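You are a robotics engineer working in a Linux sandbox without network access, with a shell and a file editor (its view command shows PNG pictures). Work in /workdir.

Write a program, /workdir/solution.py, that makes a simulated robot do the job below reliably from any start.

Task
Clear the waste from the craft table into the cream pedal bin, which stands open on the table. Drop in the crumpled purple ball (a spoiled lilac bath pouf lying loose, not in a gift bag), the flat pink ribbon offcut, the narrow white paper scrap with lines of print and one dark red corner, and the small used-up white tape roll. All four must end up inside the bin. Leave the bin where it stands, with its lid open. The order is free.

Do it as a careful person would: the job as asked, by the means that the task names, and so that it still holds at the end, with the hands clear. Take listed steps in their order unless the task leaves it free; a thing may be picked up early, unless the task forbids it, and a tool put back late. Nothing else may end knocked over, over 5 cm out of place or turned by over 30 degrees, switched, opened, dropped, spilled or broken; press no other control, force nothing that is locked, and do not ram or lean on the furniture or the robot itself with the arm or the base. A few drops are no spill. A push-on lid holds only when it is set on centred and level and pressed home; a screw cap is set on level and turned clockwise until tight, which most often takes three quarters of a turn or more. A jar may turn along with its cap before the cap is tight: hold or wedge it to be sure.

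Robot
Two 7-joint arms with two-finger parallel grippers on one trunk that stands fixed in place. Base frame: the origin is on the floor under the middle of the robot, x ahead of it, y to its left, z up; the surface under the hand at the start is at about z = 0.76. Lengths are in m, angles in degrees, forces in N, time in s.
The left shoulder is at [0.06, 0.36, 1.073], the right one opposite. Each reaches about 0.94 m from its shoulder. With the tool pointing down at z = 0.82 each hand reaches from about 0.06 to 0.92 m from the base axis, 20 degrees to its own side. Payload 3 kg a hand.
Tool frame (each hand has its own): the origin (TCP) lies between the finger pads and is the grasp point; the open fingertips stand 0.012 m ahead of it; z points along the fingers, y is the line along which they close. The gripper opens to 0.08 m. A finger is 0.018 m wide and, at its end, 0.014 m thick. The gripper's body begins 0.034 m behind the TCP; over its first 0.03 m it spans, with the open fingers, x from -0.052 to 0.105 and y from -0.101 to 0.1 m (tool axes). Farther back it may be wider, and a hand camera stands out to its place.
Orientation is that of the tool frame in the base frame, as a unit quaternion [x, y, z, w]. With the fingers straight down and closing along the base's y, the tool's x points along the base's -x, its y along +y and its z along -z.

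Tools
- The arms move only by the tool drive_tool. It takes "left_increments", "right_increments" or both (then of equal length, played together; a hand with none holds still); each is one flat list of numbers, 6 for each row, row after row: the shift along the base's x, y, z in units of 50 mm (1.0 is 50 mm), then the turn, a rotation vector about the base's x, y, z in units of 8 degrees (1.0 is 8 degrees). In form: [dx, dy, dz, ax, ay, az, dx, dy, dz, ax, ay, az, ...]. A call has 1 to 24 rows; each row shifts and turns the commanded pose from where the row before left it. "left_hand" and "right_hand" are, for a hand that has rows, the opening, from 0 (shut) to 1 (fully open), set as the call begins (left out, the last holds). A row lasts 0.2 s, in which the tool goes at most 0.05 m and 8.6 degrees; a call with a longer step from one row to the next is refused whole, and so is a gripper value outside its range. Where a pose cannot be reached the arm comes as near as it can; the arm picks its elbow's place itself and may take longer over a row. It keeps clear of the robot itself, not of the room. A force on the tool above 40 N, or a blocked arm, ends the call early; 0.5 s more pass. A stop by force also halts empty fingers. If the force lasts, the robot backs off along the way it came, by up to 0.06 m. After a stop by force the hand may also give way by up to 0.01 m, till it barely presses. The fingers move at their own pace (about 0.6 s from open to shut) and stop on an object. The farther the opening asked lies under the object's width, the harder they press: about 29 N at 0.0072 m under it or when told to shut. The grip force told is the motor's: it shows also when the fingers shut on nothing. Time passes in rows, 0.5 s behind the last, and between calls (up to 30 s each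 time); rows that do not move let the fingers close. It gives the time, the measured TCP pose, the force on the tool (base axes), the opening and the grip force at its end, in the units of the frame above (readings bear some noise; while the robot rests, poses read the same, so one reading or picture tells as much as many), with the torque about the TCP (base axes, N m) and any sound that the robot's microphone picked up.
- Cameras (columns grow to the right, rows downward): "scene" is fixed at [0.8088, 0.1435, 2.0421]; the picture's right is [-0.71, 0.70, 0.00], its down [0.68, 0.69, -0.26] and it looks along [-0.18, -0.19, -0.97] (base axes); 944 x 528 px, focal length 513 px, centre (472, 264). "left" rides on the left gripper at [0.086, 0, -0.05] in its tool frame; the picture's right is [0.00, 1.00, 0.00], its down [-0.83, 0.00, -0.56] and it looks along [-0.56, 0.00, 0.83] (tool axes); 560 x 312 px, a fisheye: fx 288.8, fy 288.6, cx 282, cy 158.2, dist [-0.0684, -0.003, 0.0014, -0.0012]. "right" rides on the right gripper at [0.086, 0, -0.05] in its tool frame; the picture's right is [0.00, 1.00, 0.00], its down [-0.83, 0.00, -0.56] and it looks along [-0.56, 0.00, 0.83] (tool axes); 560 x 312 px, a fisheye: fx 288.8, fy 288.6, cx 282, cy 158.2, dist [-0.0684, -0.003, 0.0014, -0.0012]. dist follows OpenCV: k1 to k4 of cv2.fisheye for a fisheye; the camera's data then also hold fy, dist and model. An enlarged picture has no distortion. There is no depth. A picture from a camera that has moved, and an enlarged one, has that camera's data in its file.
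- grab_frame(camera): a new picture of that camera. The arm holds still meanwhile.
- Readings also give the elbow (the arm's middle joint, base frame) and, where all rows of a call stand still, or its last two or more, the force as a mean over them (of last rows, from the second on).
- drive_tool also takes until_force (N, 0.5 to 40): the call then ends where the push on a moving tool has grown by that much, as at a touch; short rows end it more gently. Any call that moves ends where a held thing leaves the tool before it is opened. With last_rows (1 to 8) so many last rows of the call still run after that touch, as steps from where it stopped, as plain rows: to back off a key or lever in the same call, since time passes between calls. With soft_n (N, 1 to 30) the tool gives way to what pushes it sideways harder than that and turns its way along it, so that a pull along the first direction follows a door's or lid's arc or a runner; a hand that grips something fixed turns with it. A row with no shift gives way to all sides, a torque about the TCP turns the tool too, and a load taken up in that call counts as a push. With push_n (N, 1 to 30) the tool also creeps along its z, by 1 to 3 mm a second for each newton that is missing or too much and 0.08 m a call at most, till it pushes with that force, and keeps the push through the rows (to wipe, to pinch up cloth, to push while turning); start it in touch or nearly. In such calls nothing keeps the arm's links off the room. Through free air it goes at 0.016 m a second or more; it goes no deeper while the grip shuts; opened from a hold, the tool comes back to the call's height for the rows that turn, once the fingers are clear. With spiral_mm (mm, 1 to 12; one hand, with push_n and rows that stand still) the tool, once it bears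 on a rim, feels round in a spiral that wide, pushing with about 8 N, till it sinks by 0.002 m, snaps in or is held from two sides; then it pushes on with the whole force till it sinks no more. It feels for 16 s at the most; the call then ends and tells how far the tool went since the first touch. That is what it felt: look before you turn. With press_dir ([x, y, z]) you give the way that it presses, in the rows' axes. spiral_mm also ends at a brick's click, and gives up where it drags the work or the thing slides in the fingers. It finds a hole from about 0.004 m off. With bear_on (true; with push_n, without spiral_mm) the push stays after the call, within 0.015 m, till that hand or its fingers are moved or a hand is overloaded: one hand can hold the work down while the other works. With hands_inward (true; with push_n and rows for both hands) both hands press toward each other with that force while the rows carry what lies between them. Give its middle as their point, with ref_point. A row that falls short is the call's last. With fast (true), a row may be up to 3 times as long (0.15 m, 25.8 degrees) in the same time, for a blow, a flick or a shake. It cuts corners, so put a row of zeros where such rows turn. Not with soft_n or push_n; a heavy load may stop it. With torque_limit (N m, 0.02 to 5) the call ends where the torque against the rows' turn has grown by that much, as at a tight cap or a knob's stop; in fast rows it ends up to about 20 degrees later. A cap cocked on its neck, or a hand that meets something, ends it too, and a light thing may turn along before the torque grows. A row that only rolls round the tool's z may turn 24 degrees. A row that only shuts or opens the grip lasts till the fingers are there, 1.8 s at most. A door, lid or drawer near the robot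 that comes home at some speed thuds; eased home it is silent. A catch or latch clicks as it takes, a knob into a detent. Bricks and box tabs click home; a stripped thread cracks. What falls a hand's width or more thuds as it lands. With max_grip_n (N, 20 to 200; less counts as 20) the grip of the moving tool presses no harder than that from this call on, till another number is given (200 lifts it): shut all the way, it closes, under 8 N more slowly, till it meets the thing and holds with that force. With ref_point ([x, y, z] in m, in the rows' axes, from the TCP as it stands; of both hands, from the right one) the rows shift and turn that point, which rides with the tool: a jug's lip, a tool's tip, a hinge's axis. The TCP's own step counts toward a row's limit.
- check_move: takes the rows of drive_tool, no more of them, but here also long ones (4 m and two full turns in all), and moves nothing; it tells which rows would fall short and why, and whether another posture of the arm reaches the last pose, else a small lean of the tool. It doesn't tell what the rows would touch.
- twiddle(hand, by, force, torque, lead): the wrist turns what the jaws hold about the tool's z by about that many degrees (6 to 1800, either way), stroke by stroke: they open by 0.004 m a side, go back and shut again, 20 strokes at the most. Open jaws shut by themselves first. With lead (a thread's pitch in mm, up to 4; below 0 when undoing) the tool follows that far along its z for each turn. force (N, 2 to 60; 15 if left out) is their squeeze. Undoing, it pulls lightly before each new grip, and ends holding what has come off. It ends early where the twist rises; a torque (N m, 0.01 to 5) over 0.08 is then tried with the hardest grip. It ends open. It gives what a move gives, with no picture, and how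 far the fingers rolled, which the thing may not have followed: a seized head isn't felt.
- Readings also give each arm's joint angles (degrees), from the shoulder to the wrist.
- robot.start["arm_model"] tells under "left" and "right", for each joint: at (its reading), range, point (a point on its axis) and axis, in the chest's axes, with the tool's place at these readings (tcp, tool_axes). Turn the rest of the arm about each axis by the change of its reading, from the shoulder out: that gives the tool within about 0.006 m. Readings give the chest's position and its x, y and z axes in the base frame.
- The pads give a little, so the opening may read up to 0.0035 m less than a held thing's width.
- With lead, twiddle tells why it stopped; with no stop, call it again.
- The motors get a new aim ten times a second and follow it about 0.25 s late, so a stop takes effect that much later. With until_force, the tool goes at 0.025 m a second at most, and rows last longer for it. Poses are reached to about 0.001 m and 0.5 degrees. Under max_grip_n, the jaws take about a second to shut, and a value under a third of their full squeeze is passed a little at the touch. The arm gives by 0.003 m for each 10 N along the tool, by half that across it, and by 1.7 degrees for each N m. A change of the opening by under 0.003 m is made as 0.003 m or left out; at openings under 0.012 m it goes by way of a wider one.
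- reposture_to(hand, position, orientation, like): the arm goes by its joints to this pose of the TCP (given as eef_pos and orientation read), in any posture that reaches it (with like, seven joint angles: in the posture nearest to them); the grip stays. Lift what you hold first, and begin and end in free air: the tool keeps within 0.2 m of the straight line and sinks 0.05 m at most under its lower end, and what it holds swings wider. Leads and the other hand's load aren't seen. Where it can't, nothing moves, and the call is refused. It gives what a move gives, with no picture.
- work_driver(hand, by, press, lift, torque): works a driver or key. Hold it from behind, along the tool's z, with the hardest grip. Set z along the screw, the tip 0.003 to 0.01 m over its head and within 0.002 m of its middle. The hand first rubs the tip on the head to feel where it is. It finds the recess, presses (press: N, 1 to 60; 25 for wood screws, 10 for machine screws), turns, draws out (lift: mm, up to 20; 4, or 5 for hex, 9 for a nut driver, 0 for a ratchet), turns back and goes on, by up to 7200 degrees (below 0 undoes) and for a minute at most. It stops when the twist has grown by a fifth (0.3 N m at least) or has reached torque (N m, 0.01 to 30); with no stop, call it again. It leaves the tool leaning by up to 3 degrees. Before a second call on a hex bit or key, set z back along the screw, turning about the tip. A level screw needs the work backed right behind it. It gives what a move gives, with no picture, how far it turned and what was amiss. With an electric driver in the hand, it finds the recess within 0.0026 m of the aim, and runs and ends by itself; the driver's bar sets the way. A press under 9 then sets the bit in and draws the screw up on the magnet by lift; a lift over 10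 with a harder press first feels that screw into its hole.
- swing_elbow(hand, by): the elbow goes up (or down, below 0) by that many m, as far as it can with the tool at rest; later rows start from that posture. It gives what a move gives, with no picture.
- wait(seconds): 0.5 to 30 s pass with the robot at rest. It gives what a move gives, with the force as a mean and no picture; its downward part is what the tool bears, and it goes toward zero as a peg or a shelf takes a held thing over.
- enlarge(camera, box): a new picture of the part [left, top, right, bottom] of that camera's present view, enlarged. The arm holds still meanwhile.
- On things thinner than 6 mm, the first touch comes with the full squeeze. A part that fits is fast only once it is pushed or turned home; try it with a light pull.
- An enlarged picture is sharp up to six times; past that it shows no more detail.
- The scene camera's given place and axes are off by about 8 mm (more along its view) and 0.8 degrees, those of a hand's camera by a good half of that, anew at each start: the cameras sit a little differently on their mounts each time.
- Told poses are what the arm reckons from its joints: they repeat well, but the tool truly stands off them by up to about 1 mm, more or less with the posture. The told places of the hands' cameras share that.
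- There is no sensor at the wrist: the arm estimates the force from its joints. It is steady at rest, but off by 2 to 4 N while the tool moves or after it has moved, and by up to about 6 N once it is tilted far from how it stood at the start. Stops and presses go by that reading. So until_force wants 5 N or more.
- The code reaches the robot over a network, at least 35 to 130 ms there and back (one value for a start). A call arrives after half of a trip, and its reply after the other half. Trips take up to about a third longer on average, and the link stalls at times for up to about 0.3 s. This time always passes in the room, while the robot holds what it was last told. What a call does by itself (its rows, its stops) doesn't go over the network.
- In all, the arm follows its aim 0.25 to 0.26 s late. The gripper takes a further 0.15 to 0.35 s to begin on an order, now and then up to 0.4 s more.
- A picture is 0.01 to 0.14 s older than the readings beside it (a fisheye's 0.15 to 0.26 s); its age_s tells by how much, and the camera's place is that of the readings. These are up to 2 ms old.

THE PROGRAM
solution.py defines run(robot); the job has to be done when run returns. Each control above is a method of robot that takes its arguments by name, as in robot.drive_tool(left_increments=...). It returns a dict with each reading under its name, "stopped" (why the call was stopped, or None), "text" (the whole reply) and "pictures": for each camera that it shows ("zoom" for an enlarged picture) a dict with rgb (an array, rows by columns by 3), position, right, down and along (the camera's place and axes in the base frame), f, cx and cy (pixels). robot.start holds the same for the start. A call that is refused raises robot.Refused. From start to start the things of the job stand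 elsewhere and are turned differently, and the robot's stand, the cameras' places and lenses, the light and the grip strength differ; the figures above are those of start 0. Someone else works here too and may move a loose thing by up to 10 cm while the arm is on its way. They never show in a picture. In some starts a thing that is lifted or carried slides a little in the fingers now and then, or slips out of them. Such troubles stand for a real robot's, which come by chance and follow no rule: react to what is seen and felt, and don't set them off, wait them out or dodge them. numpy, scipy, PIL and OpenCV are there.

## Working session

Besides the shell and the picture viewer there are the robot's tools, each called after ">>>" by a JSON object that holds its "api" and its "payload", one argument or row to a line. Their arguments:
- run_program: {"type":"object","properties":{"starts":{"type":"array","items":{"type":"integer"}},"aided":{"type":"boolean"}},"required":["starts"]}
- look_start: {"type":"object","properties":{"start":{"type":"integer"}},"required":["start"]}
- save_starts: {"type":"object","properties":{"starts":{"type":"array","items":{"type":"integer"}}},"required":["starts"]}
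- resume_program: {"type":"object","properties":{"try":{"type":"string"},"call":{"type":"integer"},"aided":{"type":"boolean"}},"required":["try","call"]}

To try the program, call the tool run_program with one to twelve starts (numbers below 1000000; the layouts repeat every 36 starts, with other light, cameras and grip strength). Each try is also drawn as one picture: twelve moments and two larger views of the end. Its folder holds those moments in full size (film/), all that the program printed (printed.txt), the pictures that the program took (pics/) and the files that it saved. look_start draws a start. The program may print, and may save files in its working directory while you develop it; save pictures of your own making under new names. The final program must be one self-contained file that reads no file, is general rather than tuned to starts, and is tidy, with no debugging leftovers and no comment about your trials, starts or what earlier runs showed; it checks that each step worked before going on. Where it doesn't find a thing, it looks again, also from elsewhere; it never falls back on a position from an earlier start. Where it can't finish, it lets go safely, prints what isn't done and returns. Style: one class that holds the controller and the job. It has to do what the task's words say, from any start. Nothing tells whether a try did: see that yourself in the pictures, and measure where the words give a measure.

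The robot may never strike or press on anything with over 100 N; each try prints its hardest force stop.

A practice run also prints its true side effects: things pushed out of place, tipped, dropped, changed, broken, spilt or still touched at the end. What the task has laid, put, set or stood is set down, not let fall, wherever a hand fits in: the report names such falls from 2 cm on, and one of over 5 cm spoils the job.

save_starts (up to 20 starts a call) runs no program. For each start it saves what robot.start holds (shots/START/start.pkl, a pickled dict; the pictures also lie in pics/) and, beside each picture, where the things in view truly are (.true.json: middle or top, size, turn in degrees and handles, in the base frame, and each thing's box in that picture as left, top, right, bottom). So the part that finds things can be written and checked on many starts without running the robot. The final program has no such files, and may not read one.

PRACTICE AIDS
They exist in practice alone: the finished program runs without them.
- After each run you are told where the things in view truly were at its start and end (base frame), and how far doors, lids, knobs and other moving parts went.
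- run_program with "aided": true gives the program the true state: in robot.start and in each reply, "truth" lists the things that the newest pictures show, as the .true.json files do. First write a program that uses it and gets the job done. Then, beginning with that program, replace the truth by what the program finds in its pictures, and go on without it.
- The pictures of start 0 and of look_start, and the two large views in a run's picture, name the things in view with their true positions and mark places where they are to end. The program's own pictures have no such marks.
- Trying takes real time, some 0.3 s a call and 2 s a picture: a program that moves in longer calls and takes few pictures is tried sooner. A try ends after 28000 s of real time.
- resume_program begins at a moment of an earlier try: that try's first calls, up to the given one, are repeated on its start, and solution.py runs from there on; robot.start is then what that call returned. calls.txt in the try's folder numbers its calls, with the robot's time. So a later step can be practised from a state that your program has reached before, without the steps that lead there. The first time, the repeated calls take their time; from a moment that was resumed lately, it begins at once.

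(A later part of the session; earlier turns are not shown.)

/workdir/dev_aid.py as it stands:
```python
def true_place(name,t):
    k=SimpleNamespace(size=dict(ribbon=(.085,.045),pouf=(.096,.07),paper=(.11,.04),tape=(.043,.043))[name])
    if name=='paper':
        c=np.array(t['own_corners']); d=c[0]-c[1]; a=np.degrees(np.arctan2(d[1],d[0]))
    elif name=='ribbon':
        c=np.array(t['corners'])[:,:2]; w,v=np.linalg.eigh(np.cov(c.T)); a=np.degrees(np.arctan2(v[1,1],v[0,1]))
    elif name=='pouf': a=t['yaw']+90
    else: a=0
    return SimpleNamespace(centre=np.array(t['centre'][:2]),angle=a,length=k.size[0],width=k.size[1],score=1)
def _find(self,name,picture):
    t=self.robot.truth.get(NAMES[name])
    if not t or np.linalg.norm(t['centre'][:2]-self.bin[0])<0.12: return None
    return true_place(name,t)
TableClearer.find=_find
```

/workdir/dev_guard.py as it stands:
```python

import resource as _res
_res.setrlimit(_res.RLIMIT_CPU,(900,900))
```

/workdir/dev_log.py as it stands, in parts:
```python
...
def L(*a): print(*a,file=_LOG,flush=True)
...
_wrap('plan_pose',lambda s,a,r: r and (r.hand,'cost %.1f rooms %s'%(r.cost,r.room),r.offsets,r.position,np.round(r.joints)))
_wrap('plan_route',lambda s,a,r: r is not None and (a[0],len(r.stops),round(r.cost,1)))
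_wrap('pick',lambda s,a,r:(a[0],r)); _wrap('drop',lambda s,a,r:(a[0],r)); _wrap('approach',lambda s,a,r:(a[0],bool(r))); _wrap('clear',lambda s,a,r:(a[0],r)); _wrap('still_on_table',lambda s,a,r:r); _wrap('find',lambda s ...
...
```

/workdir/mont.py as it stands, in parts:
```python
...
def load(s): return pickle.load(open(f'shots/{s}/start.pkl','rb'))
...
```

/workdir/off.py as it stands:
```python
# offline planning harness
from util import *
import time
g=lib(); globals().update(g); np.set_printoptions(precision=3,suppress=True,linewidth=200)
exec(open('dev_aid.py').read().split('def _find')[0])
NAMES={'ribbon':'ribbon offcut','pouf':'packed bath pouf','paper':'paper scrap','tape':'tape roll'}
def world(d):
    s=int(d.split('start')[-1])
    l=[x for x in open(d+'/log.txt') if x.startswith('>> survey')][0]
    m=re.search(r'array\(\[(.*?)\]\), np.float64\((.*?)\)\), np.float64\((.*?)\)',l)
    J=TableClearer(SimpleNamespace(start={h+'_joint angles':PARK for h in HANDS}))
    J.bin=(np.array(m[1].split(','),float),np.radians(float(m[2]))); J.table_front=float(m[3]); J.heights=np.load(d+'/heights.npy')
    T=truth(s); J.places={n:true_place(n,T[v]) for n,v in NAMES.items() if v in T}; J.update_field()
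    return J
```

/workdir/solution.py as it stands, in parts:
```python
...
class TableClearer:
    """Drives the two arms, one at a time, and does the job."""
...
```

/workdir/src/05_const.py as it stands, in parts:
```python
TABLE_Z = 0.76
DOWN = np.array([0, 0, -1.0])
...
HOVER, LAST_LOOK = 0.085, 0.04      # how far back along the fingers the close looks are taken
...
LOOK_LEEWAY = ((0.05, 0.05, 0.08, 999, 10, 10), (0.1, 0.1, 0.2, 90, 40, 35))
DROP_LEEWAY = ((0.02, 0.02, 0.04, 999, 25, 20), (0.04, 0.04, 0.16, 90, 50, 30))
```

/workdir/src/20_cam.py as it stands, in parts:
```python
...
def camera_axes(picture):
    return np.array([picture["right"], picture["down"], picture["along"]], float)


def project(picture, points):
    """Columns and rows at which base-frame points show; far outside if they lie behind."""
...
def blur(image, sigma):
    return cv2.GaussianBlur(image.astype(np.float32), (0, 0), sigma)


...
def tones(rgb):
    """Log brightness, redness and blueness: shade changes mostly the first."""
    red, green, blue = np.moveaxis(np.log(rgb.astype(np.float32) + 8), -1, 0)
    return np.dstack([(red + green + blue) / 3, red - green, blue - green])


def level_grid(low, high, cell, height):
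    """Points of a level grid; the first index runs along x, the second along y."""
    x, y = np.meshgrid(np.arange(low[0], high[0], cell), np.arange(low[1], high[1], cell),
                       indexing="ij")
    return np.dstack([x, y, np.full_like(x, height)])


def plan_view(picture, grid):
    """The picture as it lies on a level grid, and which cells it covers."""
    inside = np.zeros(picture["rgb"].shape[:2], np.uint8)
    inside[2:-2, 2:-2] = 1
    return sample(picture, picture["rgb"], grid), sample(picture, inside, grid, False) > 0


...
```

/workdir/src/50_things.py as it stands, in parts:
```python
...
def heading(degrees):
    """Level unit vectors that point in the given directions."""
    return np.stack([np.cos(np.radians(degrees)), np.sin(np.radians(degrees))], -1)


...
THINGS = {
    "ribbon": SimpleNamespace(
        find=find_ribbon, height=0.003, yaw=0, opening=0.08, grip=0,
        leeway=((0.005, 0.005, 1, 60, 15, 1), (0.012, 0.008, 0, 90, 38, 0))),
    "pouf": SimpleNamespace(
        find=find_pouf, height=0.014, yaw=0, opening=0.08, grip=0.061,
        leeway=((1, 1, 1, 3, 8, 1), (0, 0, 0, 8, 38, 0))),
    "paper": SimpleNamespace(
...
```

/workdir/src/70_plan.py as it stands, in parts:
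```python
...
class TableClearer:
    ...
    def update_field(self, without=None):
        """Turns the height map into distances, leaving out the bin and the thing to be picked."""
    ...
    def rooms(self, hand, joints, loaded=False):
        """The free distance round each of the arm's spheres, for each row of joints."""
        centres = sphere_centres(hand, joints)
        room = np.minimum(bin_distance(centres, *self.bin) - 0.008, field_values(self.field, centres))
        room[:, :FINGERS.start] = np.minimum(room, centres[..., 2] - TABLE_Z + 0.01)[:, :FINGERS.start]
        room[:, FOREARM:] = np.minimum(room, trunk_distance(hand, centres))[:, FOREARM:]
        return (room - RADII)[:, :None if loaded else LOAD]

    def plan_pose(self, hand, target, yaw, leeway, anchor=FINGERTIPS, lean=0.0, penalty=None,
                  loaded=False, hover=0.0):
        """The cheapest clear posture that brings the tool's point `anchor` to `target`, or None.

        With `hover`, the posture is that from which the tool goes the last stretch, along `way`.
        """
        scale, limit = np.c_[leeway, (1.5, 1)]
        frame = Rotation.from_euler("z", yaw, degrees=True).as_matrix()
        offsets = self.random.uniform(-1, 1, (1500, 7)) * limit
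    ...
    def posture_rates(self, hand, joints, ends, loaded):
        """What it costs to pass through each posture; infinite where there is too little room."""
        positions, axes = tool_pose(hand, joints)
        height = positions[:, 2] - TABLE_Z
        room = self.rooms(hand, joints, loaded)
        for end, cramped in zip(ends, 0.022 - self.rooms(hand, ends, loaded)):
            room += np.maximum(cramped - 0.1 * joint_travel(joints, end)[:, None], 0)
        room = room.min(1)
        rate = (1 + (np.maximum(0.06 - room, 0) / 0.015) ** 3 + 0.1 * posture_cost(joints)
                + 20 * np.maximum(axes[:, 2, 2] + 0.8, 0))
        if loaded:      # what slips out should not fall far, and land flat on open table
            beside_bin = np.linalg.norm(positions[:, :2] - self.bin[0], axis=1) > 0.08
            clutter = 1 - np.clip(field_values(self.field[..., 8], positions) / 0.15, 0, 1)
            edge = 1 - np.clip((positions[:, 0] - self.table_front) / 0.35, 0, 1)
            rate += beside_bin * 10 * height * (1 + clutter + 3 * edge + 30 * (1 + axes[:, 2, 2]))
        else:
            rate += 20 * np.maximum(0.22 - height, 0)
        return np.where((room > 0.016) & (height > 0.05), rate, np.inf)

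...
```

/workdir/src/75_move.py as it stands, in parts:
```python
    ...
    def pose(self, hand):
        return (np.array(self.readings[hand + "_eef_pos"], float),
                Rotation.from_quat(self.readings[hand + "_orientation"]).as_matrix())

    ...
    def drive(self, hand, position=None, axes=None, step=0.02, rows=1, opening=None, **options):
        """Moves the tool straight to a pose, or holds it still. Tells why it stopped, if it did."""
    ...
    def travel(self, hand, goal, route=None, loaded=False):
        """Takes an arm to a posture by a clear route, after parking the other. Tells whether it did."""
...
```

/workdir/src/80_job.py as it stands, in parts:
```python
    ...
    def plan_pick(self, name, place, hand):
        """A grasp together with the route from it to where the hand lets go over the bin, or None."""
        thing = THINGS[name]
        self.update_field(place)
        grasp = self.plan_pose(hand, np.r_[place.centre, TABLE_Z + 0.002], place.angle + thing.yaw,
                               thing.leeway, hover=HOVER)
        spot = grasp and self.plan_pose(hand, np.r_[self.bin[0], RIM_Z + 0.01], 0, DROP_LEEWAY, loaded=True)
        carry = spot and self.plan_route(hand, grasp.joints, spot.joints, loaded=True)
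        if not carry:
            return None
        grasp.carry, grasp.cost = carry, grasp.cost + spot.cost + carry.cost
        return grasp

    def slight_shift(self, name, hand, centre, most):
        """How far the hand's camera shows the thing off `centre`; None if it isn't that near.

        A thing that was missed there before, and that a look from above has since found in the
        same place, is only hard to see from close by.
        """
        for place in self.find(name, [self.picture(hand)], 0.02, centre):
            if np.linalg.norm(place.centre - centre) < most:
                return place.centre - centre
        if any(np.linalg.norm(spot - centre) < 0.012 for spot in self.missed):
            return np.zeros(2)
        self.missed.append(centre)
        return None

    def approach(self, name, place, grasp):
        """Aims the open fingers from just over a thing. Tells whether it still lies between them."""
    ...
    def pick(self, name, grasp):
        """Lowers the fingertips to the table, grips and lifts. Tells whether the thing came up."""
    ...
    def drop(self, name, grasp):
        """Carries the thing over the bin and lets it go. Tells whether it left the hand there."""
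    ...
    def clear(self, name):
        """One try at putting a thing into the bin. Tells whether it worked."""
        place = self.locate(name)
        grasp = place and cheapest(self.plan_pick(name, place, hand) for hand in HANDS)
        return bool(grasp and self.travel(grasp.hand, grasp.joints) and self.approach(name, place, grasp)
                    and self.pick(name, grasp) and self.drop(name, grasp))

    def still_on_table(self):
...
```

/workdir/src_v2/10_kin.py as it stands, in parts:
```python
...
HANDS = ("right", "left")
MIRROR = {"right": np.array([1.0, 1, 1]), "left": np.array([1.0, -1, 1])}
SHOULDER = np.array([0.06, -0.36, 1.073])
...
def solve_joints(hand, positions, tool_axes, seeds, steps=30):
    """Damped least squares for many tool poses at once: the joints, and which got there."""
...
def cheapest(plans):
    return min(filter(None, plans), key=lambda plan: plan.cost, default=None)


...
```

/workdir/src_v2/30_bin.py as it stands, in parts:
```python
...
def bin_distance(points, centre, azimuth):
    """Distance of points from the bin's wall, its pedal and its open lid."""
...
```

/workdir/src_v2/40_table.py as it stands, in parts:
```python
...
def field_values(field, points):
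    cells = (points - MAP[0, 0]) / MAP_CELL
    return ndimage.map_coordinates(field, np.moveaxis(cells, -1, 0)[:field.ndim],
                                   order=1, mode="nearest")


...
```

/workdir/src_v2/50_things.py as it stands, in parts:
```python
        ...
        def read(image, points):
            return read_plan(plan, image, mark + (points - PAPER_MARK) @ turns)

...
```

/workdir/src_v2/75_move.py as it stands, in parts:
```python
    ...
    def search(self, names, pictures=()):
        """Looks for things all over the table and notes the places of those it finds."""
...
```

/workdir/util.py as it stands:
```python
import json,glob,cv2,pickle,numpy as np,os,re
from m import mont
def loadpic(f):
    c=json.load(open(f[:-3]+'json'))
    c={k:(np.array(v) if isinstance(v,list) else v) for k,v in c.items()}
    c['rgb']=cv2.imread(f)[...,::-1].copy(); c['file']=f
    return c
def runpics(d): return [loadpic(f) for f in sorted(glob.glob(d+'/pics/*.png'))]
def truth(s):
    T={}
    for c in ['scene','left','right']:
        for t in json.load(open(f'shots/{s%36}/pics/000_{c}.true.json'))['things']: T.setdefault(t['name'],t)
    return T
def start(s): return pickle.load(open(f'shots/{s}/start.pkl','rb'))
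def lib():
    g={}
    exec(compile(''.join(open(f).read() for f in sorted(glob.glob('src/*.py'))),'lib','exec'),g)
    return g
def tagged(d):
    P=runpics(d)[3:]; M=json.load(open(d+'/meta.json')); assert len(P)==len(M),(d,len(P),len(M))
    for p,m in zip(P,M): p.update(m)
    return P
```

```bash
cd /workdir && cat data.py m.py && cat > t28.py <<'E'
from off import *
import dev_guard
d='runs/019_start51'; M=json.load(open(d+'/meta.json')); F=sorted(glob.glob(d+'/pics/*.png'),key=lambda f:int(f.split('/')[-1].split('_')[0]))[3:]
print([(k,m['who'],m['camera'][0],int(m['zoom'])) for k,m in enumerate(M)][:90])
E
python t28.py
```

```text
# samples: pictures with the true place of each thing
from off import *
def samples(pats=('runs/013_*','runs/016_*')):
    for d in sorted(sum((glob.glob(p) for p in pats),[])):
        for p in tagged(d):
            p['run']=d[5:].replace('start',''); T={t['name']:t for t in p['truth'] or []}
            p['T']={n:T[v] for n,v in NAMES.items() if v in T and T[v]['centre'][2]<0.785 and T[v]['centre'][2]>0.7}
            p['kind']={'sweep':'szoom' if p['zoom'] else 'wide','survey':'szoom' if p['zoom'] else 'wide','scene_tiles':'tile','look_down':'down','drop':'drop'}.get(p['who'])
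            if p['camera']=='scene' and not p['zoom']: p['kind']='scene'
            if p['who'] in('approach','slight_shift'): p['kind']='hover' if p['tool'][p['camera']][0][2]>0.835 else 'last'
            yield p
def crop(p,c,half=.08,cell=.001,z=TABLE_Z):
    G=level_grid(np.array(c[:2])-half,np.array(c[:2])+half-1e-6,cell,z); rgb,cov=plan_view(p,G); return rgb,cov,G
import cv2,sys,numpy as np
def mont(ims,cols,out,w=None):
    H=max(i.shape[0] for i in ims);W=max(i.shape[1] for i in ims)
    rows=(len(ims)+cols-1)//cols
    M=np.zeros((rows*H,cols*W,3),np.uint8)
    for k,i in enumerate(ims):
        if i.ndim==2: i=cv2.cvtColor(i,cv2.COLOR_GRAY2BGR)
        M[k//cols*H:k//cols*H+i.shape[0],k%cols*W:k%cols*W+i.shape[1]]=i
    if w: M=cv2.resize(M,(w,int(M.shape[0]*w/M.shape[1])),interpolation=cv2.INTER_AREA)
    cv2.imwrite(out,M)
if __name__=='__main__':
    mont([cv2.imread(f) for f in sys.argv[4:]],int(sys.argv[2]),sys.argv[1],int(sys.argv[3]) or None)
[(0, 'survey', 's', 0), (1, 'sweep', 'r', 0), (2, 'sweep', 'r', 1), (3, 'sweep', 'r', 1), (4, 'sweep', 'r', 0), (5, 'sweep', 'r', 1), (6, 'sweep', 'r', 1), (7, 'sweep', 'r', 0), (8, 'sweep', 'r', 1), (9, 'sweep', 'r', 1), (10, 'sweep', 'l', 0), (11, 'sweep', 'l', 1), (12, 'sweep', 'l', 1), (13, 'sweep', 'l', 0), (14, 'sweep', 'l', 1), (15, 'sweep', 'l', 1), (16, 'sweep', 'l', 0), (17, 'sweep', 'l', 1), (18, 'sweep', 'l', 1), (19, 'scene_tiles', 's', 1), (20, 'scene_tiles', 's', 1), (21, 'scene_tiles', 's', 1), (22, 'scene_tiles', 's', 1), (23, 'scene_tiles', 's', 1), (24, 'scene_tiles', 's', 1), (25, 'look_down', 'r', 1), (26, 'slight_shift', 'r', 0), (27, 'slight_shift', 'r', 0), (28, 'look_down', 'r', 1), (29, 'slight_shift', 'r', 0), (30, 'slight_shift', 'r', 0), (31, 'look_down', 'r', 1), (32, 'slight_shift', 'r',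 0), (33, 'slight_shift', 'r', 0), (34, 'look_down', 'l', 1), (35, 'slight_shift', 'l', 0), (36, 'slight_shift', 'l', 0), (37, 'look_down', 'l', 1), (38, 'scene_tiles', 's', 1), (39, 'scene_tiles', 's', 1), (40, 'scene_tiles', 's', 1), (41, 'scene_tiles', 's', 1), (42, 'scene_tiles', 's', 1), (43, 'scene_tiles', 's', 1), (44, 'sweep', 'r', 0), (45, 'sweep', 'r', 1), (46, 'sweep', 'r', 1), (47, 'sweep', 'r', 0), (48, 'sweep', 'r', 1), (49, 'sweep', 'r', 1), (50, 'sweep', 'r', 0), (51, 'sweep', 'r', 1), (52, 'sweep', 'r', 1), (53, 'sweep', 'l', 0), (54, 'sweep', 'l', 1), (55, 'sweep', 'l', 1), (56, 'sweep', 'l', 0), (57, 'sweep', 'l', 1), (58, 'sweep', 'l', 1), (59, 'sweep', 'l', 0), (60, 'sweep', 'l', 1), (61, 'sweep', 'l', 1), (62, 'scene_tiles', 's', 1), (63, 'scene_tiles', 's', 1), (64, 'scene_tiles', 's', 1), (65, 'scene_tiles', 's', 1), (66, 'scene_tiles', 's', 1), (67, 'scene_tiles', 's', 1), (68, 'sweep', 'r', 0), (69, 'sweep', 'r', 1), (70, 'sweep', 'r', 1), (71, 'sweep', 'r', 0), (72, 'sweep', 'r', 1), (73, 'sweep', 'r', 1), (74, 'sweep', 'r', 0), (75, 'sweep', 'r', 1), (76, 'sweep', 'r', 1), (77, 'sweep', 'l', 0), (78, 'sweep', 'l', 1), (79, 'sweep', 'l', 1), (80, 'sweep', 'l', 0), (81, 'sweep', 'l', 1), (82, 'sweep', 'l', 1), (83, 'sweep', 'l', 0), (84, 'sweep', 'l', 1), (85, 'sweep', 'l', 1), (86, 'scene_tiles', 's', 1), (87, 'scene_tiles', 's', 1), (88, 'scene_tiles', 's', 1), (89, 'scene_tiles', 's', 1)]
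```

```bash
cd /workdir && sed -i 's|sorted(glob.glob(d+./pics/\*.png.))\]|sorted(glob.glob(d+"/pics/*.png"),key=lambda f:int(f.split("/")[-1].split("_")[0]))]|' util.py && grep -n "def runpics" util.py && cat > t28.py <<'E'
from off import *
import dev_guard
d='runs/019_start51'; P=tagged(d); c=np.array([.601,-.343,.781]); ims=[]
for a,b in [(19+k,38+k) for k in range(6)]+[(1+k,44+k) for k in range(18)]:
    A,B=P[a],P[b]; u,v=project(B,c[None]); h,w=B['rgb'].shape[:2]
    if not(0<u[0]<w and 0<v[0]<h) or not B['zoom']: continue
    print(a,b,B['rgb'].shape,np.linalg.norm(A['position']-B['position']),np.abs(camera_axes(A)-camera_axes(B)).max())
    df=tones(blur(B['rgb'],1.5))-tones(blur(A['rgb'],1.5)); df-=np.median(df,(0,1))
    row=[A['rgb'][...,::-1],cv2.circle(B['rgb'][...,::-1].copy(),(int(u[0]),int(v[0])),40,(0,255,0),1),np.clip(128+df*[300,600,600],0,255).astype(np.uint8)]
    ims.append(np.hstack([cv2.resize(r,None,fx=520/w,fy=520/w,interpolation=cv2.INTER_AREA) for r in row]))
cv2.imwrite('v/a.png',np.vstack(ims))
E
python t28.py
```

```text
8:def runpics(d): return [loadpic(f) for f in sorted(glob.glob(d+"/pics/*.png"),key=lambda f:int(f.split("/")[-1].split("_")[0]))]
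22 41 (528, 944, 3) 0.0 0.0
23 42 (528, 944, 3) 0.0 0.0
3 46 (560, 560, 3) 0.0016309506430299452 0.008499999999999994
5 48 (560, 560, 3) 0.001565247584249879 0.0025
6 49 (560, 560, 3) 0.0018055470085267767 0.0024
8 51 (560, 560, 3) 0.0006164414002968839 0.0058000000000000005
11 54 (560, 560, 3) 0.0005099019513592985 0.0032000000000000006
14 57 (560, 560, 3) 0.001445683229480075 0.0047
17 60 (560, 560, 3) 0.0013747727084867803 0.0014000000000000123
```

View /workdir/v/a.png

```text
read_image /workdir/v/a.png failed: ret.returncode=1, ret.stderr=b'convert: the picture is 1560x4222 pixels; each side may be at most 4096\n'
```

```bash
cd /workdir && python - <<'E'
import cv2,numpy as np
im=cv2.imread('v/a.png'); print(im.shape)
a=im[:291*2]; b=im[582:]; b=np.vstack([b[k*520:(k+1)*520] for k in (0,2,4)]); b=cv2.resize(b,None,fx=.6,fy=.6,interpolation=cv2.INTER_AREA)
cv2.imwrite('v/a.png',np.vstack([a,np.pad(b,((0,0),(0,a.shape[1]-b.shape[1]),(0,0)))]))
E
```

```text
(4222, 1560, 3)
```

View /workdir/v/a.png

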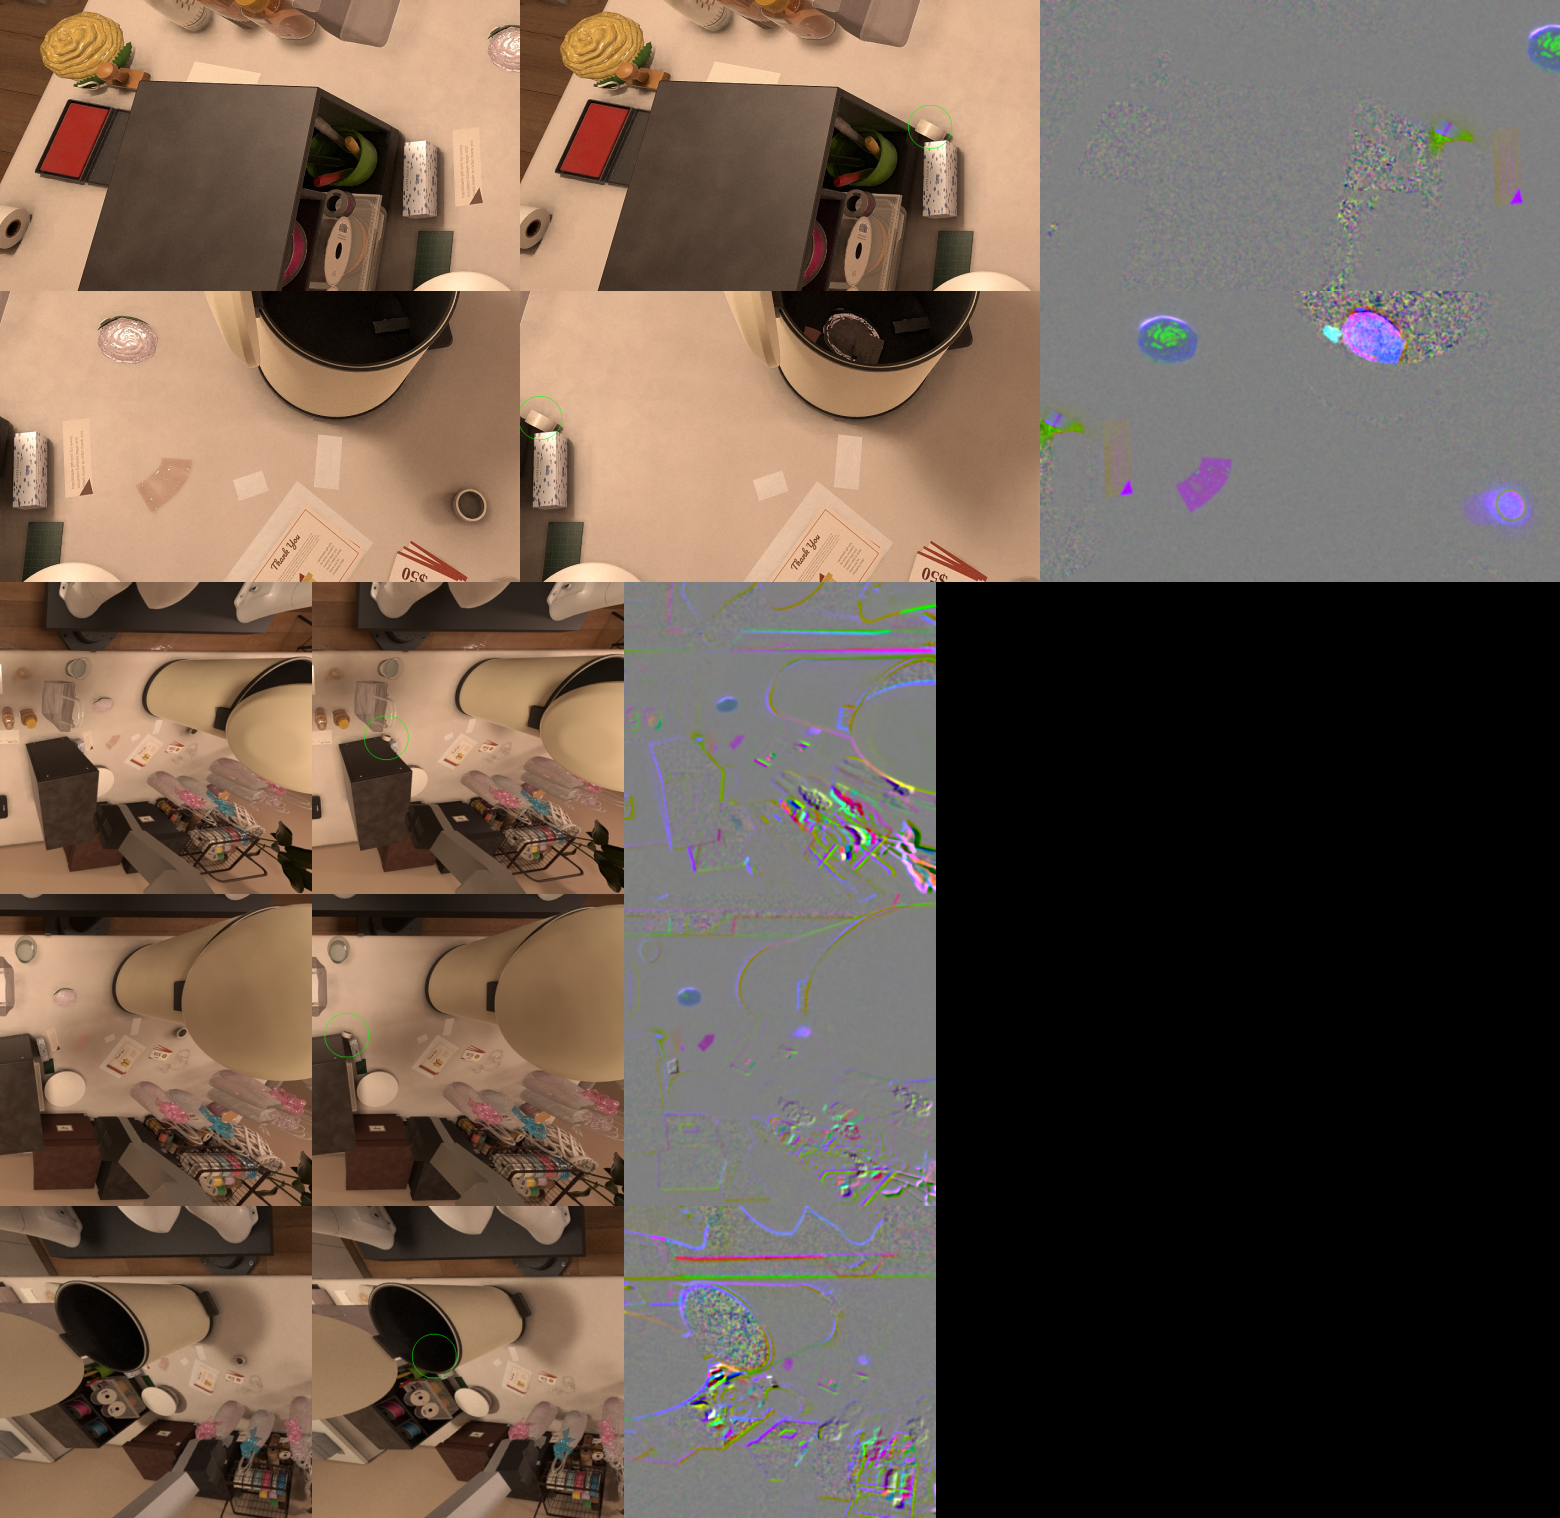

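```bash
cd /workdir && cat > t29.py <<'E'
from off import *
import dev_guard
cases=[]
for d in sorted(glob.glob('runs/018_*')+glob.glob('runs/019_start50')):
    Ls=open(d+'/log.txt').read().split('\n'); seen=set()
    for i,l in enumerate(Ls):
        if l.startswith(">> look_down ('pouf'") and 'True' in l and Ls[i+1]==Ls[i+2]=='>> plan_pose None':
            m=re.search(r'array\(\[(.*?)\]\), (-?\d+)',Ls[i-1]); c=np.array(m[1].split(','),float)
            if not seen: cases.append((d,c,float(m[2]))); seen.add(1)
pickle.dump(cases,open('v/stuck.pkl','wb')); ims=[]
for d,c,a in cases:
    print(d,c,a); J=world(d); Ls=json.load(open(d+'/meta.json')); F=sorted(glob.glob(d+'/pics/*.png'),key=lambda f:int(f.split('/')[-1].split('_')[0]))[3:]
    k=[k for k,m in enumerate(Ls) if m['who']=='look_down' and m['name']=='pouf'][-1]; p=loadpic(F[k])
    G=level_grid(c-.25,c+.25-1e-6,.00125,TABLE_Z); rgb,_=plan_view(p,G)
    h=field_values(J.heights,G); hm=cv2.applyColorMap((h/.36*255).astype(np.uint8),cv2.COLORMAP_TURBO); hm[bin_distance(G+[0,0,.03],*J.bin)<0.003]=255
    cv2.ellipse(hm,(200,200),(38,28),90-a,0,360,(255,255,255),1)
    ims.append(np.vstack([rgb[...,::-1],hm]))
cv2.imwrite('v/a.png',np.hstack(ims))
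E
python t29.py
```

```text
runs/018_start12 [ 0.791 -0.172] 175.0
runs/018_start13 [ 0.557 -0.064] -167.0
runs/018_start15 [ 0.722 -0.225] 133.0
runs/018_start16 [ 0.848 -0.104] 123.0
runs/019_start50 [ 0.542 -0.426] 143.0
```

View /workdir/v/a.png

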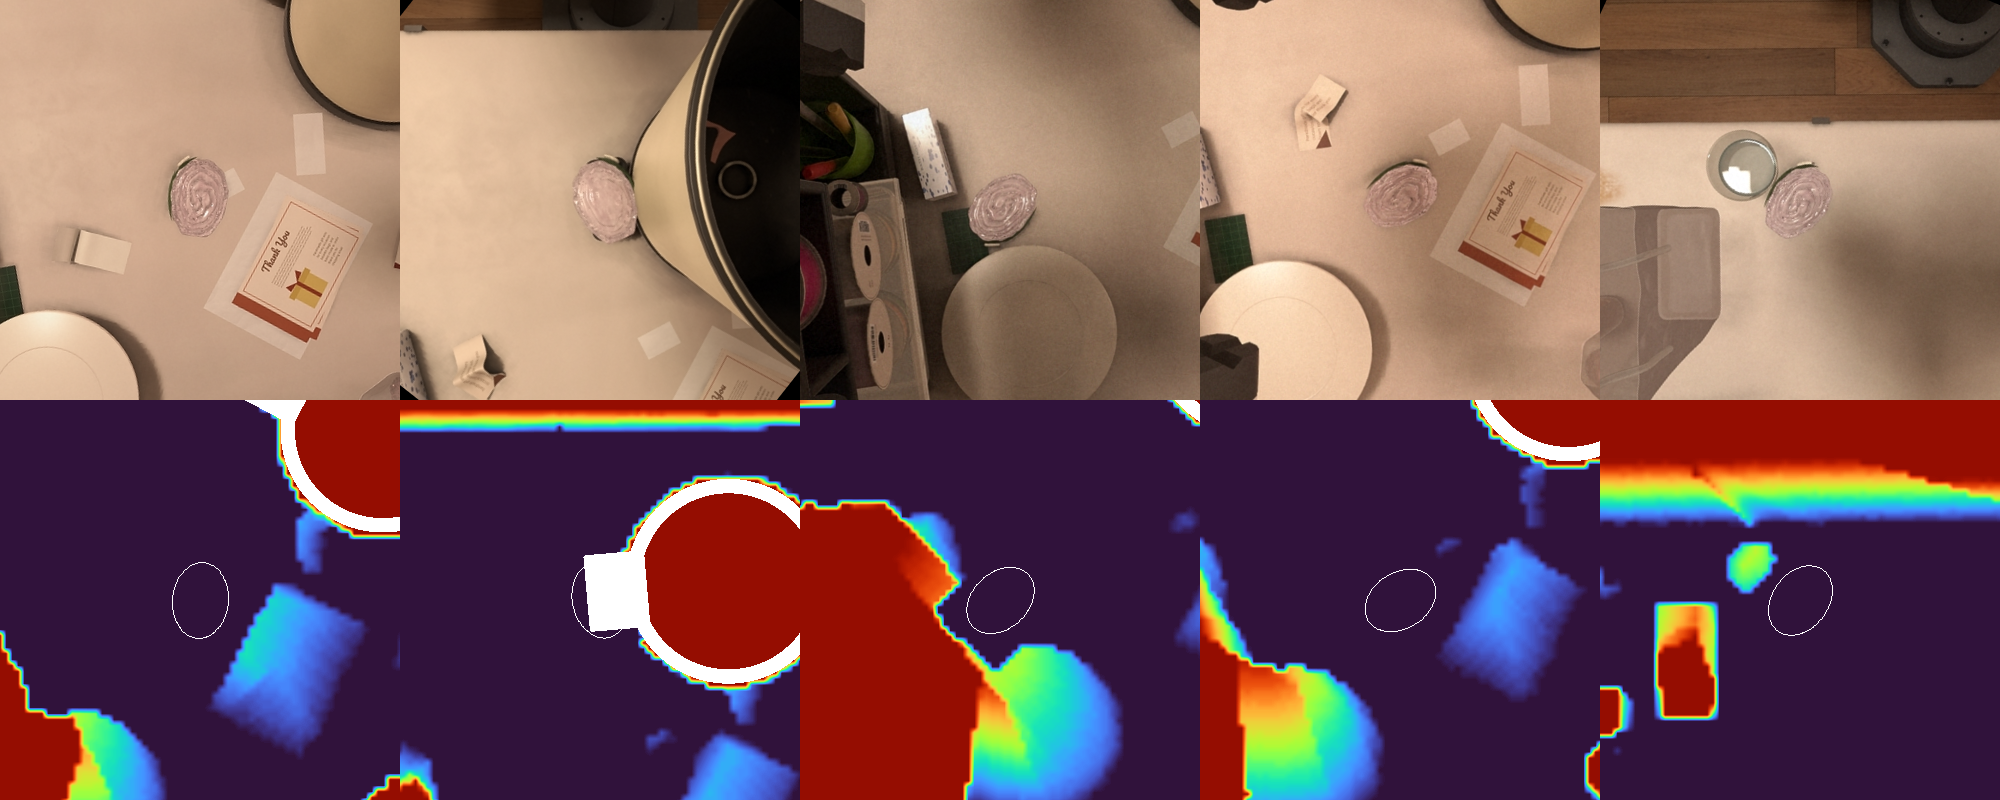

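```bash
cd /workdir && for d in runs/017_start44 runs/019_start51; do n=$(grep -n "passed its limit" $d/log.txt | head -1 | cut -d: -f1); sed -n "$((n-3)),$((n+1))p" $d/log.txt | cut -c1-420; grep -m1 -A1 "look_down ('ribbon" $d/log.txt | cut -c1-220; done; echo; for d in runs/019_* runs/017_*; do grep -m1 -A1 "look_down ('ribbon" $d/log.txt | tail -1| cut -c13-130;  grep -m1 "push_n': 5, '" $d/log.txt | cut -c1-130; done
```

```text
>> approach ('ribbon', True)
69 drive r t93.7 [ 0.693 -0.169  0.773] q [18 45 -2 98  4 38 49] dq  F [1.  0.3 2.2] gap 0.0798 room 0.049 {'until_force': 5} stopped in row 16 (right hand): the force on the tool changed by as much as was asked; the commanded pose now lies on the row's line, as far along as the tool got 
70 drive r t94.9 [ 0.693 -0.169  0.773] q [18 45 -2 98  4 38 49] dq  F [-0.9 -0.2  6.6] gap 0.0798 room 0.049 {'push_n': 5}  
71 drive r t96.3 [ 0.693 -0.17   0.773] q [18 45 -2 98  4 38 49] dq  F [0.9 0.4 0.8] gap 0.0017 room 0.048 {'push_n': 5, 'right_hand': 0.0} stopped in row 1 (right hand): the force on the tool passed its limit at 40 N (the readings are from after the stop); the commanded pose is now the measured one 
72 drive r t98.0 [ 0.693 -0.17   0.859] q [ 19  35  -2 100   4  46  50] dq  F [ 0.9 -0.6 -0.6] gap 0.0017 room 0.049   
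>> look_down ('ribbon', array([ 0.699, -0.172]), True)
>> plan_pose ('right', 'cost 0.5 rooms [0.046 0.047]', array([ 0.   ,  0.   ,  0.   , -1.039, -1.593,  0.   , -0.06 ]), array([ 0.693, -0.166,  0.774]), array([ 19.,  35.,  -3., 100.,   4.,  46.,  50.]))
66 drive r t85.2 [ 0.641 -0.117  0.78 ] q [ -3  44  26 105 -18  40  75] dq  F [-0.6 -1.  -0.6] gap 0.08 room 0.050 {'until_force': 6}  
67 drive r t87.1 [ 0.64  -0.117  0.773] q [ -3  45  25 104 -18  39  75] dq  F [-0.8 -2.5  0.5] gap 0.08 room 0.046 {'until_force': 5} stopped in row 7 (right hand): the force on the tool changed by as much as was asked; the commanded pose now lies on the row's line, as far along as the tool got 
68 drive r t88.2 [ 0.641 -0.117  0.773] q [ -2  45  25 104 -18  39  75] dq  F [-1.  -0.1  3.9] gap 0.08 room 0.047 {'push_n': 5}  
69 drive r t90.6 [ 0.64  -0.117  0.774] q [ -2  45  25 104 -18  39  75] dq  F [0.2 0.3 1.3] gap 0.0022 room 0.047 {'push_n': 5, 'right_hand': 0.0} stopped in row 1 (right hand): the force on the tool passed its limit at 44 N (the readings are from after the stop); the commanded pose is now the measured one 
70 drive r t92.2 [ 0.648 -0.124  0.858] q [ -5  36  28 105 -13  47  72] dq  F [ 0.5 -1.4 -2.5] gap 0.0022 room 0.030   
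>> look_down ('ribbon', array([ 0.646, -0.113]), True)
>> plan_pose ('right', 'cost 1.0 rooms [0.048 0.033]', array([-0.   , -0.001,  0.   , -8.739, -7.61 ,  0.   ,  0.066]), array([ 0.641, -0.114,  0.774]), array([ -9.,  37.,  32., 105., -17.,  47.,  74.]))

 ('right', 'cost 0.5 rooms [0.04  0.041]', array([-0.   ,  0.   ,  0.   , -0.084, -1.343,  0.   ,  0.062]), array([ 0.
72 drive r t87.7 [ 0.79  -0.266  0.773] q [   5   56    3   77   -5   46 -134] dq  F [-0.5  1.5  4.9] gap 0.0015 room 0.040 {'push
 ('right', 'cost 0.7 rooms [0.035 0.04 ]', array([-0.001,  0.001,  0.   , -1.611, -4.867,  0.   , -0.015]), array([ 0.
71 drive r t96.9 [ 0.743 -0.119  0.773] q [  4  58  20  77 -17  51  63] dq  F [0.8 0.  5.1] gap 0.0018 room 0.034 {'push_n': 5, 'r
 ('right', 'cost 0.7 rooms [0.037 0.035]', array([ 0.001,  0.   ,  0.   , 14.265,  3.854,  0.   ,  0.356]), array([ 0.
69 drive r t83.5 [ 0.839 -0.216  0.773] q [  3  70  14  54 -18  55  38] dq  F [ 1.4 -1.2  4.4] gap 0.0018 room 0.039 {'push_n': 5,
 ('right', 'cost 1.0 rooms [0.048 0.033]', array([-0.   , -0.001,  0.   , -8.739, -7.61 ,  0.   ,  0.066]), array([ 0.
69 drive r t90.6 [ 0.64  -0.117  0.774] q [ -2  45  25 104 -18  39  75] dq  F [0.2 0.3 1.3] gap 0.0022 room 0.047 {'push_n': 5, 'r
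 ('right', 'cost 0.4 rooms [0.048 0.036]', array([ 0.   ,  0.   ,  0.   ,  3.13 , -0.281,  0.   , -0.035]), array([ 0.
73 drive r t90.8 [ 0.783 -0.172  0.772] q [  7  60  11  71 -13  50  54] dq  F [-1.3 -2.5  5.1] gap 0.002 room 0.039 {'push_n': 5, 
 ('right', 'cost 1.0 rooms [0.037 0.034]', array([ 0.   ,  0.   ,  0.   , 25.631,  8.682,  0.   , -0.188]), array([0.6
81 drive l t107.3 [0.64  0.083 0.772] q [ 74  64 -56  99  65  56 -50] dq  F [-0.5  0.5  5.1] gap 0.002 room 0.045 {'push_n': 5, 'l
 ('right', 'cost 0.7 rooms [0.035 0.04 ]', array([ 0.   , -0.   ,  0.   , -5.879, -0.878,  0.   , -0.213]), array([ 0.
78 drive r t101.5 [ 0.591 -0.668  0.772] q [ -38   39    8  112  -10   30 -161] dq  F [-2.8 -0.6  5.1] gap 0.0019 room 0.034 {'pus
 ('right', 'cost 0.6 rooms [0.034 0.035]', array([-0.   ,  0.   ,  0.   , -5.49 ,  1.016,  0.   , -0.047]), array([ 0.
73 drive r t91.8 [ 0.79  -0.165  0.773] q [   6   62   13   67  -14   53 -117] dq  F [-1.  -0.8  5.1] gap 0.0018 room 0.037 {'push
 ('right', 'cost 0.4 rooms [0.036 0.038]', array([-0.   , -0.   ,  0.   , -3.366, -0.982,  0.   , -0.053]), array([ 0.
70 drive r t91.0 [ 0.742 -0.218  0.772] q [  13   50   -2   90    1   40 -129] dq  F [-2.  -3.7  5.9] gap 0.0017 room 0.041 {'push
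 ('right', 'cost 0.6 rooms [0.035 0.034]', array([ 0.   , -0.001,  0.   ,  1.926, -1.938,  0.   ,  0.093]), array([ 0.
78 drive r t113.8 [ 0.741 -0.216  0.772] q [  0  51  14  88 -14  44  52] dq  F [ 0.6 -2.4  5.3] gap 0.002 room 0.030 {'push_n': 5,
 ('right', 'cost 0.5 rooms [0.05  0.035]', array([ 0.   , -0.   ,  0.   ,  1.107, -1.216,  0.   , -0.101]), array([ 0.
71 drive r t98.3 [ 0.64  -0.115  0.773] q [  7  42  16 106 -18  34  68] dq  F [0.5 1.1 4.4] gap 0.0016 room 0.049 {'push_n': 5, 'r
 ('right', 'cost 0.4 rooms [0.055 0.061]', array([ 0.   ,  0.   ,  0.   ,  2.1  , -0.381,  0.   ,  0.21 ]), array([ 0.
71 drive r t94.1 [ 0.69  -0.166  0.772] q [  8  45  10  99 -11  37  57] dq  F [1.6 2.  5. ] gap 0.002 room 0.053 {'push_n': 5, 'ri
 ('right', 'cost 1.7 rooms [0.034 0.034]', array([ -0.   ,  -0.   ,   0.   , -14.547,  -4.756,   0.   ,  -0.3  ]), arr
78 drive r t113.9 [ 0.79  -0.369  0.773] q [-31  68  44  72 -44  61  68] dq  F [-0.4 -1.1  4. ] gap 0.002 room 0.033 {'push_n': 5,
 ('right', 'cost 0.5 rooms [0.037 0.038]', array([-0.   , -0.   ,  0.   , -1.248, -1.48 ,  0.   ,  0.068]), array([ 0.
72 drive r t97.8 [ 0.792 -0.165  0.773] q [  13   61    4   68   -5   50 -125] dq  F [ 0.9 -0.8  5.5] gap 0.0015 room 0.041 {'push
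 ('right', 'cost 0.5 rooms [0.037 0.036]', array([ 0.   ,  0.   ,  0.   ,  5.256, -1.763,  0.   ,  0.035]), array([ 0.
69 drive r t94.9 [ 0.696 -0.267  0.774] q [ -1  43  10 103  -9  36  44] dq  F [0.5 0.2 4.3] gap 0.002 room 0.038 {'push_n': 5, 'ri
 ('right', 'cost 0.4 rooms [0.053 0.048]', array([-0.   , -0.   ,  0.   ,  2.121, -0.399,  0.   ,  0.038]), array([ 0.
70 drive r t106.6 [ 0.691 -0.17   0.773] q [ 15  44   2 100  -2  36  52] dq  F [-4.4 -2.8  4.9] gap 0.0019 room 0.048 {'push_n': 5
 ('right', 'cost 0.5 rooms [0.046 0.047]', array([ 0.   ,  0.   ,  0.   , -1.039, -1.593,  0.   , -0.06 ]), array([ 0.
71 drive r t96.3 [ 0.693 -0.17   0.773] q [18 45 -2 98  4 38 49] dq  F [0.9 0.4 0.8] gap 0.0017 room 0.048 {'push_n': 5, 'right_ha
 ('right', 'cost 0.5 rooms [0.045 0.055]', array([-0.   ,  0.   ,  0.   ,  1.412, -0.68 ,  0.   ,  0.06 ]), array([ 0.
69 drive r t95.0 [ 0.689 -0.266  0.771] q [  2  42   7 105  -7  34  47] dq  F [0.6 3.7 3.8] gap 0.0017 room 0.044 {'push_n': 5, 'r
 ('right', 'cost 3.8 rooms [0.03  0.035]', array([ 0.001,  0.002,  0.   , 47.406, 16.753,  0.   ,  0.541]), array([0.6
77 drive r t116.0 [0.633 0.08  0.774] q [ 24  51  15  92 -41  26  54] dq  F [-0.9 -0.5  4.7] gap 0.0019 room 0.031 {'push_n': 5, '
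 ('right', 'cost 0.6 rooms [0.038 0.037]', array([-0.   ,  0.   ,  0.   , -6.323,  1.055,  0.   , -0.139]), array([ 0.
71 drive r t96.8 [ 0.791 -0.271  0.773] q [ -10   60   23   74  -25   52 -118] dq  F [-1.7 -3.   5.6] gap 0.002 room 0.041 {'push_
```

```bash
cd /workdir && rm -rf src_v3 && cp -r src src_v3 && python - <<'E'
import re
def sub(f,a,b):
    s=open(f).read(); assert s.count(a)==1,(f,a,s.count(a)); open(f,'w').write(s.replace(a,b))
sub('src/05_const.py','DROP_LEEWAY = ((0.02, 0.02, 0.04, 999, 25, 20), (0.04, 0.04, 0.16, 90, 50, 30))\n',
 'DROP_LEEWAY = ((0.02, 0.02, 0.04, 999, 25, 20), (0.04, 0.04, 0.16, 90, 50, 30))\nSLIDE_LEEWAY = ((0.004, 0.004, 1, 999, 15, 6), (0.008, 0.008, 0, 90, 45, 15))\n')
sub('src/70_plan.py','''    def plan_pose(self''','''    def openness(self, points):
        """How far the table under the points lies from the clutter, the bin and its front edge."""
        points = np.c_[points[:, :2], np.full(len(points), TABLE_Z + 0.05)]
        return np.minimum.reduce([field_values(self.field, points), bin_distance(points, *self.bin),
                                  points[:, 0] - self.table_front])

    def plan_pose(self''')
sub('src/70_plan.py','''            clutter = 1 - np.clip(field_values(self.field[..., 8], positions) / 0.15, 0, 1)
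''','''            clutter = 1 - np.clip(self.openness(positions) / 0.2, 0, 1)
''')
sub('src/70_plan.py','(1 + clutter + 3 * edge','(1 + 2 * clutter + 3 * edge')
sub('src/80_job.py','''    def slight_shift(self''','''    def plan_slide(self, name, place, hand):
        """A touch on top of the thing, with the shift that brings it to more open table, or None."""
        touch = self.plan_pose(hand, np.r_[place.centre, TABLE_Z + THINGS[name].height], 0,
                               SLIDE_LEEWAY, hover=HOVER)
        if touch is None:
            return None
        shifts = 0.1 * np.c_[heading(np.arange(0, 360, 10)), np.zeros(36)]
        ends = np.r_[place.centre, TABLE_Z] + shifts
        costs = (100 * np.maximum(np.linalg.norm(ends * MIRROR[hand] - SHOULDER, axis=1) - 0.75, 0)
                 - 100 * self.openness(ends) - 100 * self.openness(ends - shifts / 2))
        axes, joints = np.tile(touch.axes, (36, 1, 1)), np.tile(touch.joints, (36, 1))
        for step in (*np.linspace(shifts / 4, shifts, 4), shifts - HOVER * touch.way):
            joints, reached = solve_joints(hand, touch.position + step, axes, joints)
            costs[~reached | (self.rooms(hand, joints).min(1) < 0.003)] = np.inf
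        touch.shift, touch.cost = shifts[costs.argmin()], touch.cost + costs.min()
        return touch if np.isfinite(touch.cost) else None

    def slide(self, name, place):
        """Presses shut fingers lightly on a thing that can't be gripped where it lies, and moves it."""
        touch = cheapest(self.plan_slide(name, place, hand) for hand in HANDS)
        if not touch or not self.travel(touch.hand, touch.joints):
            return
        hand = touch.hand
        if self.slight_shift(name, hand, place.centre, 0.018) is None:
            return
        self.drive(hand, touch.position - LAST_LOOK * touch.way, touch.axes, opening=0)
        self.drive(hand, touch.position + 0.02 * touch.way, touch.axes, step=0.003, until_force=5)
        self.drive(hand, self.pose(hand)[0] + touch.shift, step=0.005, push_n=6, press_dir=DOWN.tolist())
        self.drive(hand, self.pose(hand)[0] - HOVER * touch.way)
        self.drive(hand, rows=4, opening=0.08)
        self.last_seen[name] = [place.centre + touch.shift[:2]]

    def slight_shift(self''')
sub('src/80_job.py','''        grasp = place and cheapest(self.plan_pick(name, place, hand) for hand in HANDS)
        return bool(grasp and self.travel(grasp.hand, grasp.joints) and self.approach(name, place, grasp)
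                    and self.pick(name, grasp) and self.drop(name, grasp))
''','''        if place is None:
            return False
        self.update_field(place)
        grasp = cheapest(self.plan_pick(name, place, hand) for hand in HANDS)
        if grasp is None:
            self.slide(name, place)
            return False
        return (self.travel(grasp.hand, grasp.joints) and self.approach(name, place, grasp)
                and self.pick(name, grasp) and self.drop(name, grasp))
''')
sub('src/80_job.py','''        thing = THINGS[name]
        self.update_field(place)
''','''        thing = THINGS[name]
''')
sub('src/50_things.py','leeway=((1, 1, 1, 3, 8, 1), (0, 0, 0, 8, 38, 0))','leeway=((1, 1, 1, 3, 8, 1), (0, 0, 0, 12, 38, 0))')
E
cat > t30.py <<'E'
from off import *
import dev_guard
for d,c,a in pickle.load(open('v/stuck.pkl','rb')):
    J=world(d); pl=SimpleNamespace(centre=c,angle=a,length=.1,width=.07); J.update_field(pl)
    for h in HANDS:
        t=J.plan_slide('pouf',pl,h); print(d[5:],c,h,t and (round(t.cost,1),t.room,t.offsets,t.shift))
        if t:
            p2=SimpleNamespace(centre=c+t.shift[:2],angle=a,length=.1,width=.07)
            print('     then',[bool(J.plan_pose(hh,np.r_[p2.centre,TABLE_Z+.002],a+da,THINGS['pouf'].leeway,hover=HOVER)) for hh in HANDS for da in (-30,0,30)])
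E
python t30.py
```

```text
018_start12 [ 0.791 -0.172] right (np.float64(-26.5), array([0.031, 0.056]), array([ 0.   ,  0.   ,  0.   , 62.692, 12.669,  0.069,  0.119]), array([-0.064, -0.077,  0.   ]))
     then [True, True, True, False, False, False]
018_start12 [ 0.791 -0.172] left None
018_start13 [ 0.557 -0.064] right None
018_start13 [ 0.557 -0.064] left None
018_start15 [ 0.722 -0.225] right None
018_start15 [ 0.722 -0.225] left None
018_start16 [ 0.848 -0.104] right (np.float64(-13.7), array([0.03 , 0.033]), array([-0.001, -0.   ,  0.   , 18.941, 13.408,  2.548,  0.091]), array([-0.05 , -0.087,  0.   ]))
     then [True, True, True, False, False, False]
018_start16 [ 0.848 -0.104] left None
019_start50 [ 0.542 -0.426] right (np.float64(-20.6), array([0.025, 0.04 ]), array([ 0.001,  0.001,  0.   , 26.249, 21.68 ,  2.649, -0.156]), array([0.064, 0.077, 0.   ]))
     then [True, True, True, True, True, False]
019_start50 [ 0.542 -0.426] left None
```

```bash
cd /workdir && cat > dev_force.py <<'E'

# ======================= development only: no grasp at the first go, to test the slide
_done=set(); _pp0,_sl0=TableClearer.plan_pick,TableClearer.slide
TableClearer.plan_pick=lambda self,name,place,hand: _pp0(self,name,place,hand) if name in _done else None
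def _sl(self,name,place):
    _done.add(name); _sl0(self,name,place); L('>> SLID',name,place.centre,'aim',self.last_seen[name])
TableClearer.slide=_sl
E
sed -i "s|^_wrap('plan_route'|_wrap('plan_slide',lambda s,a,r: r and (a[0],r.hand,round(r.cost,1),r.shift))\n_wrap('plan_route'|" dev_log.py
cat src/*.py dev_log.py dev_force.py > solution.py
```

```text
(no output)
```

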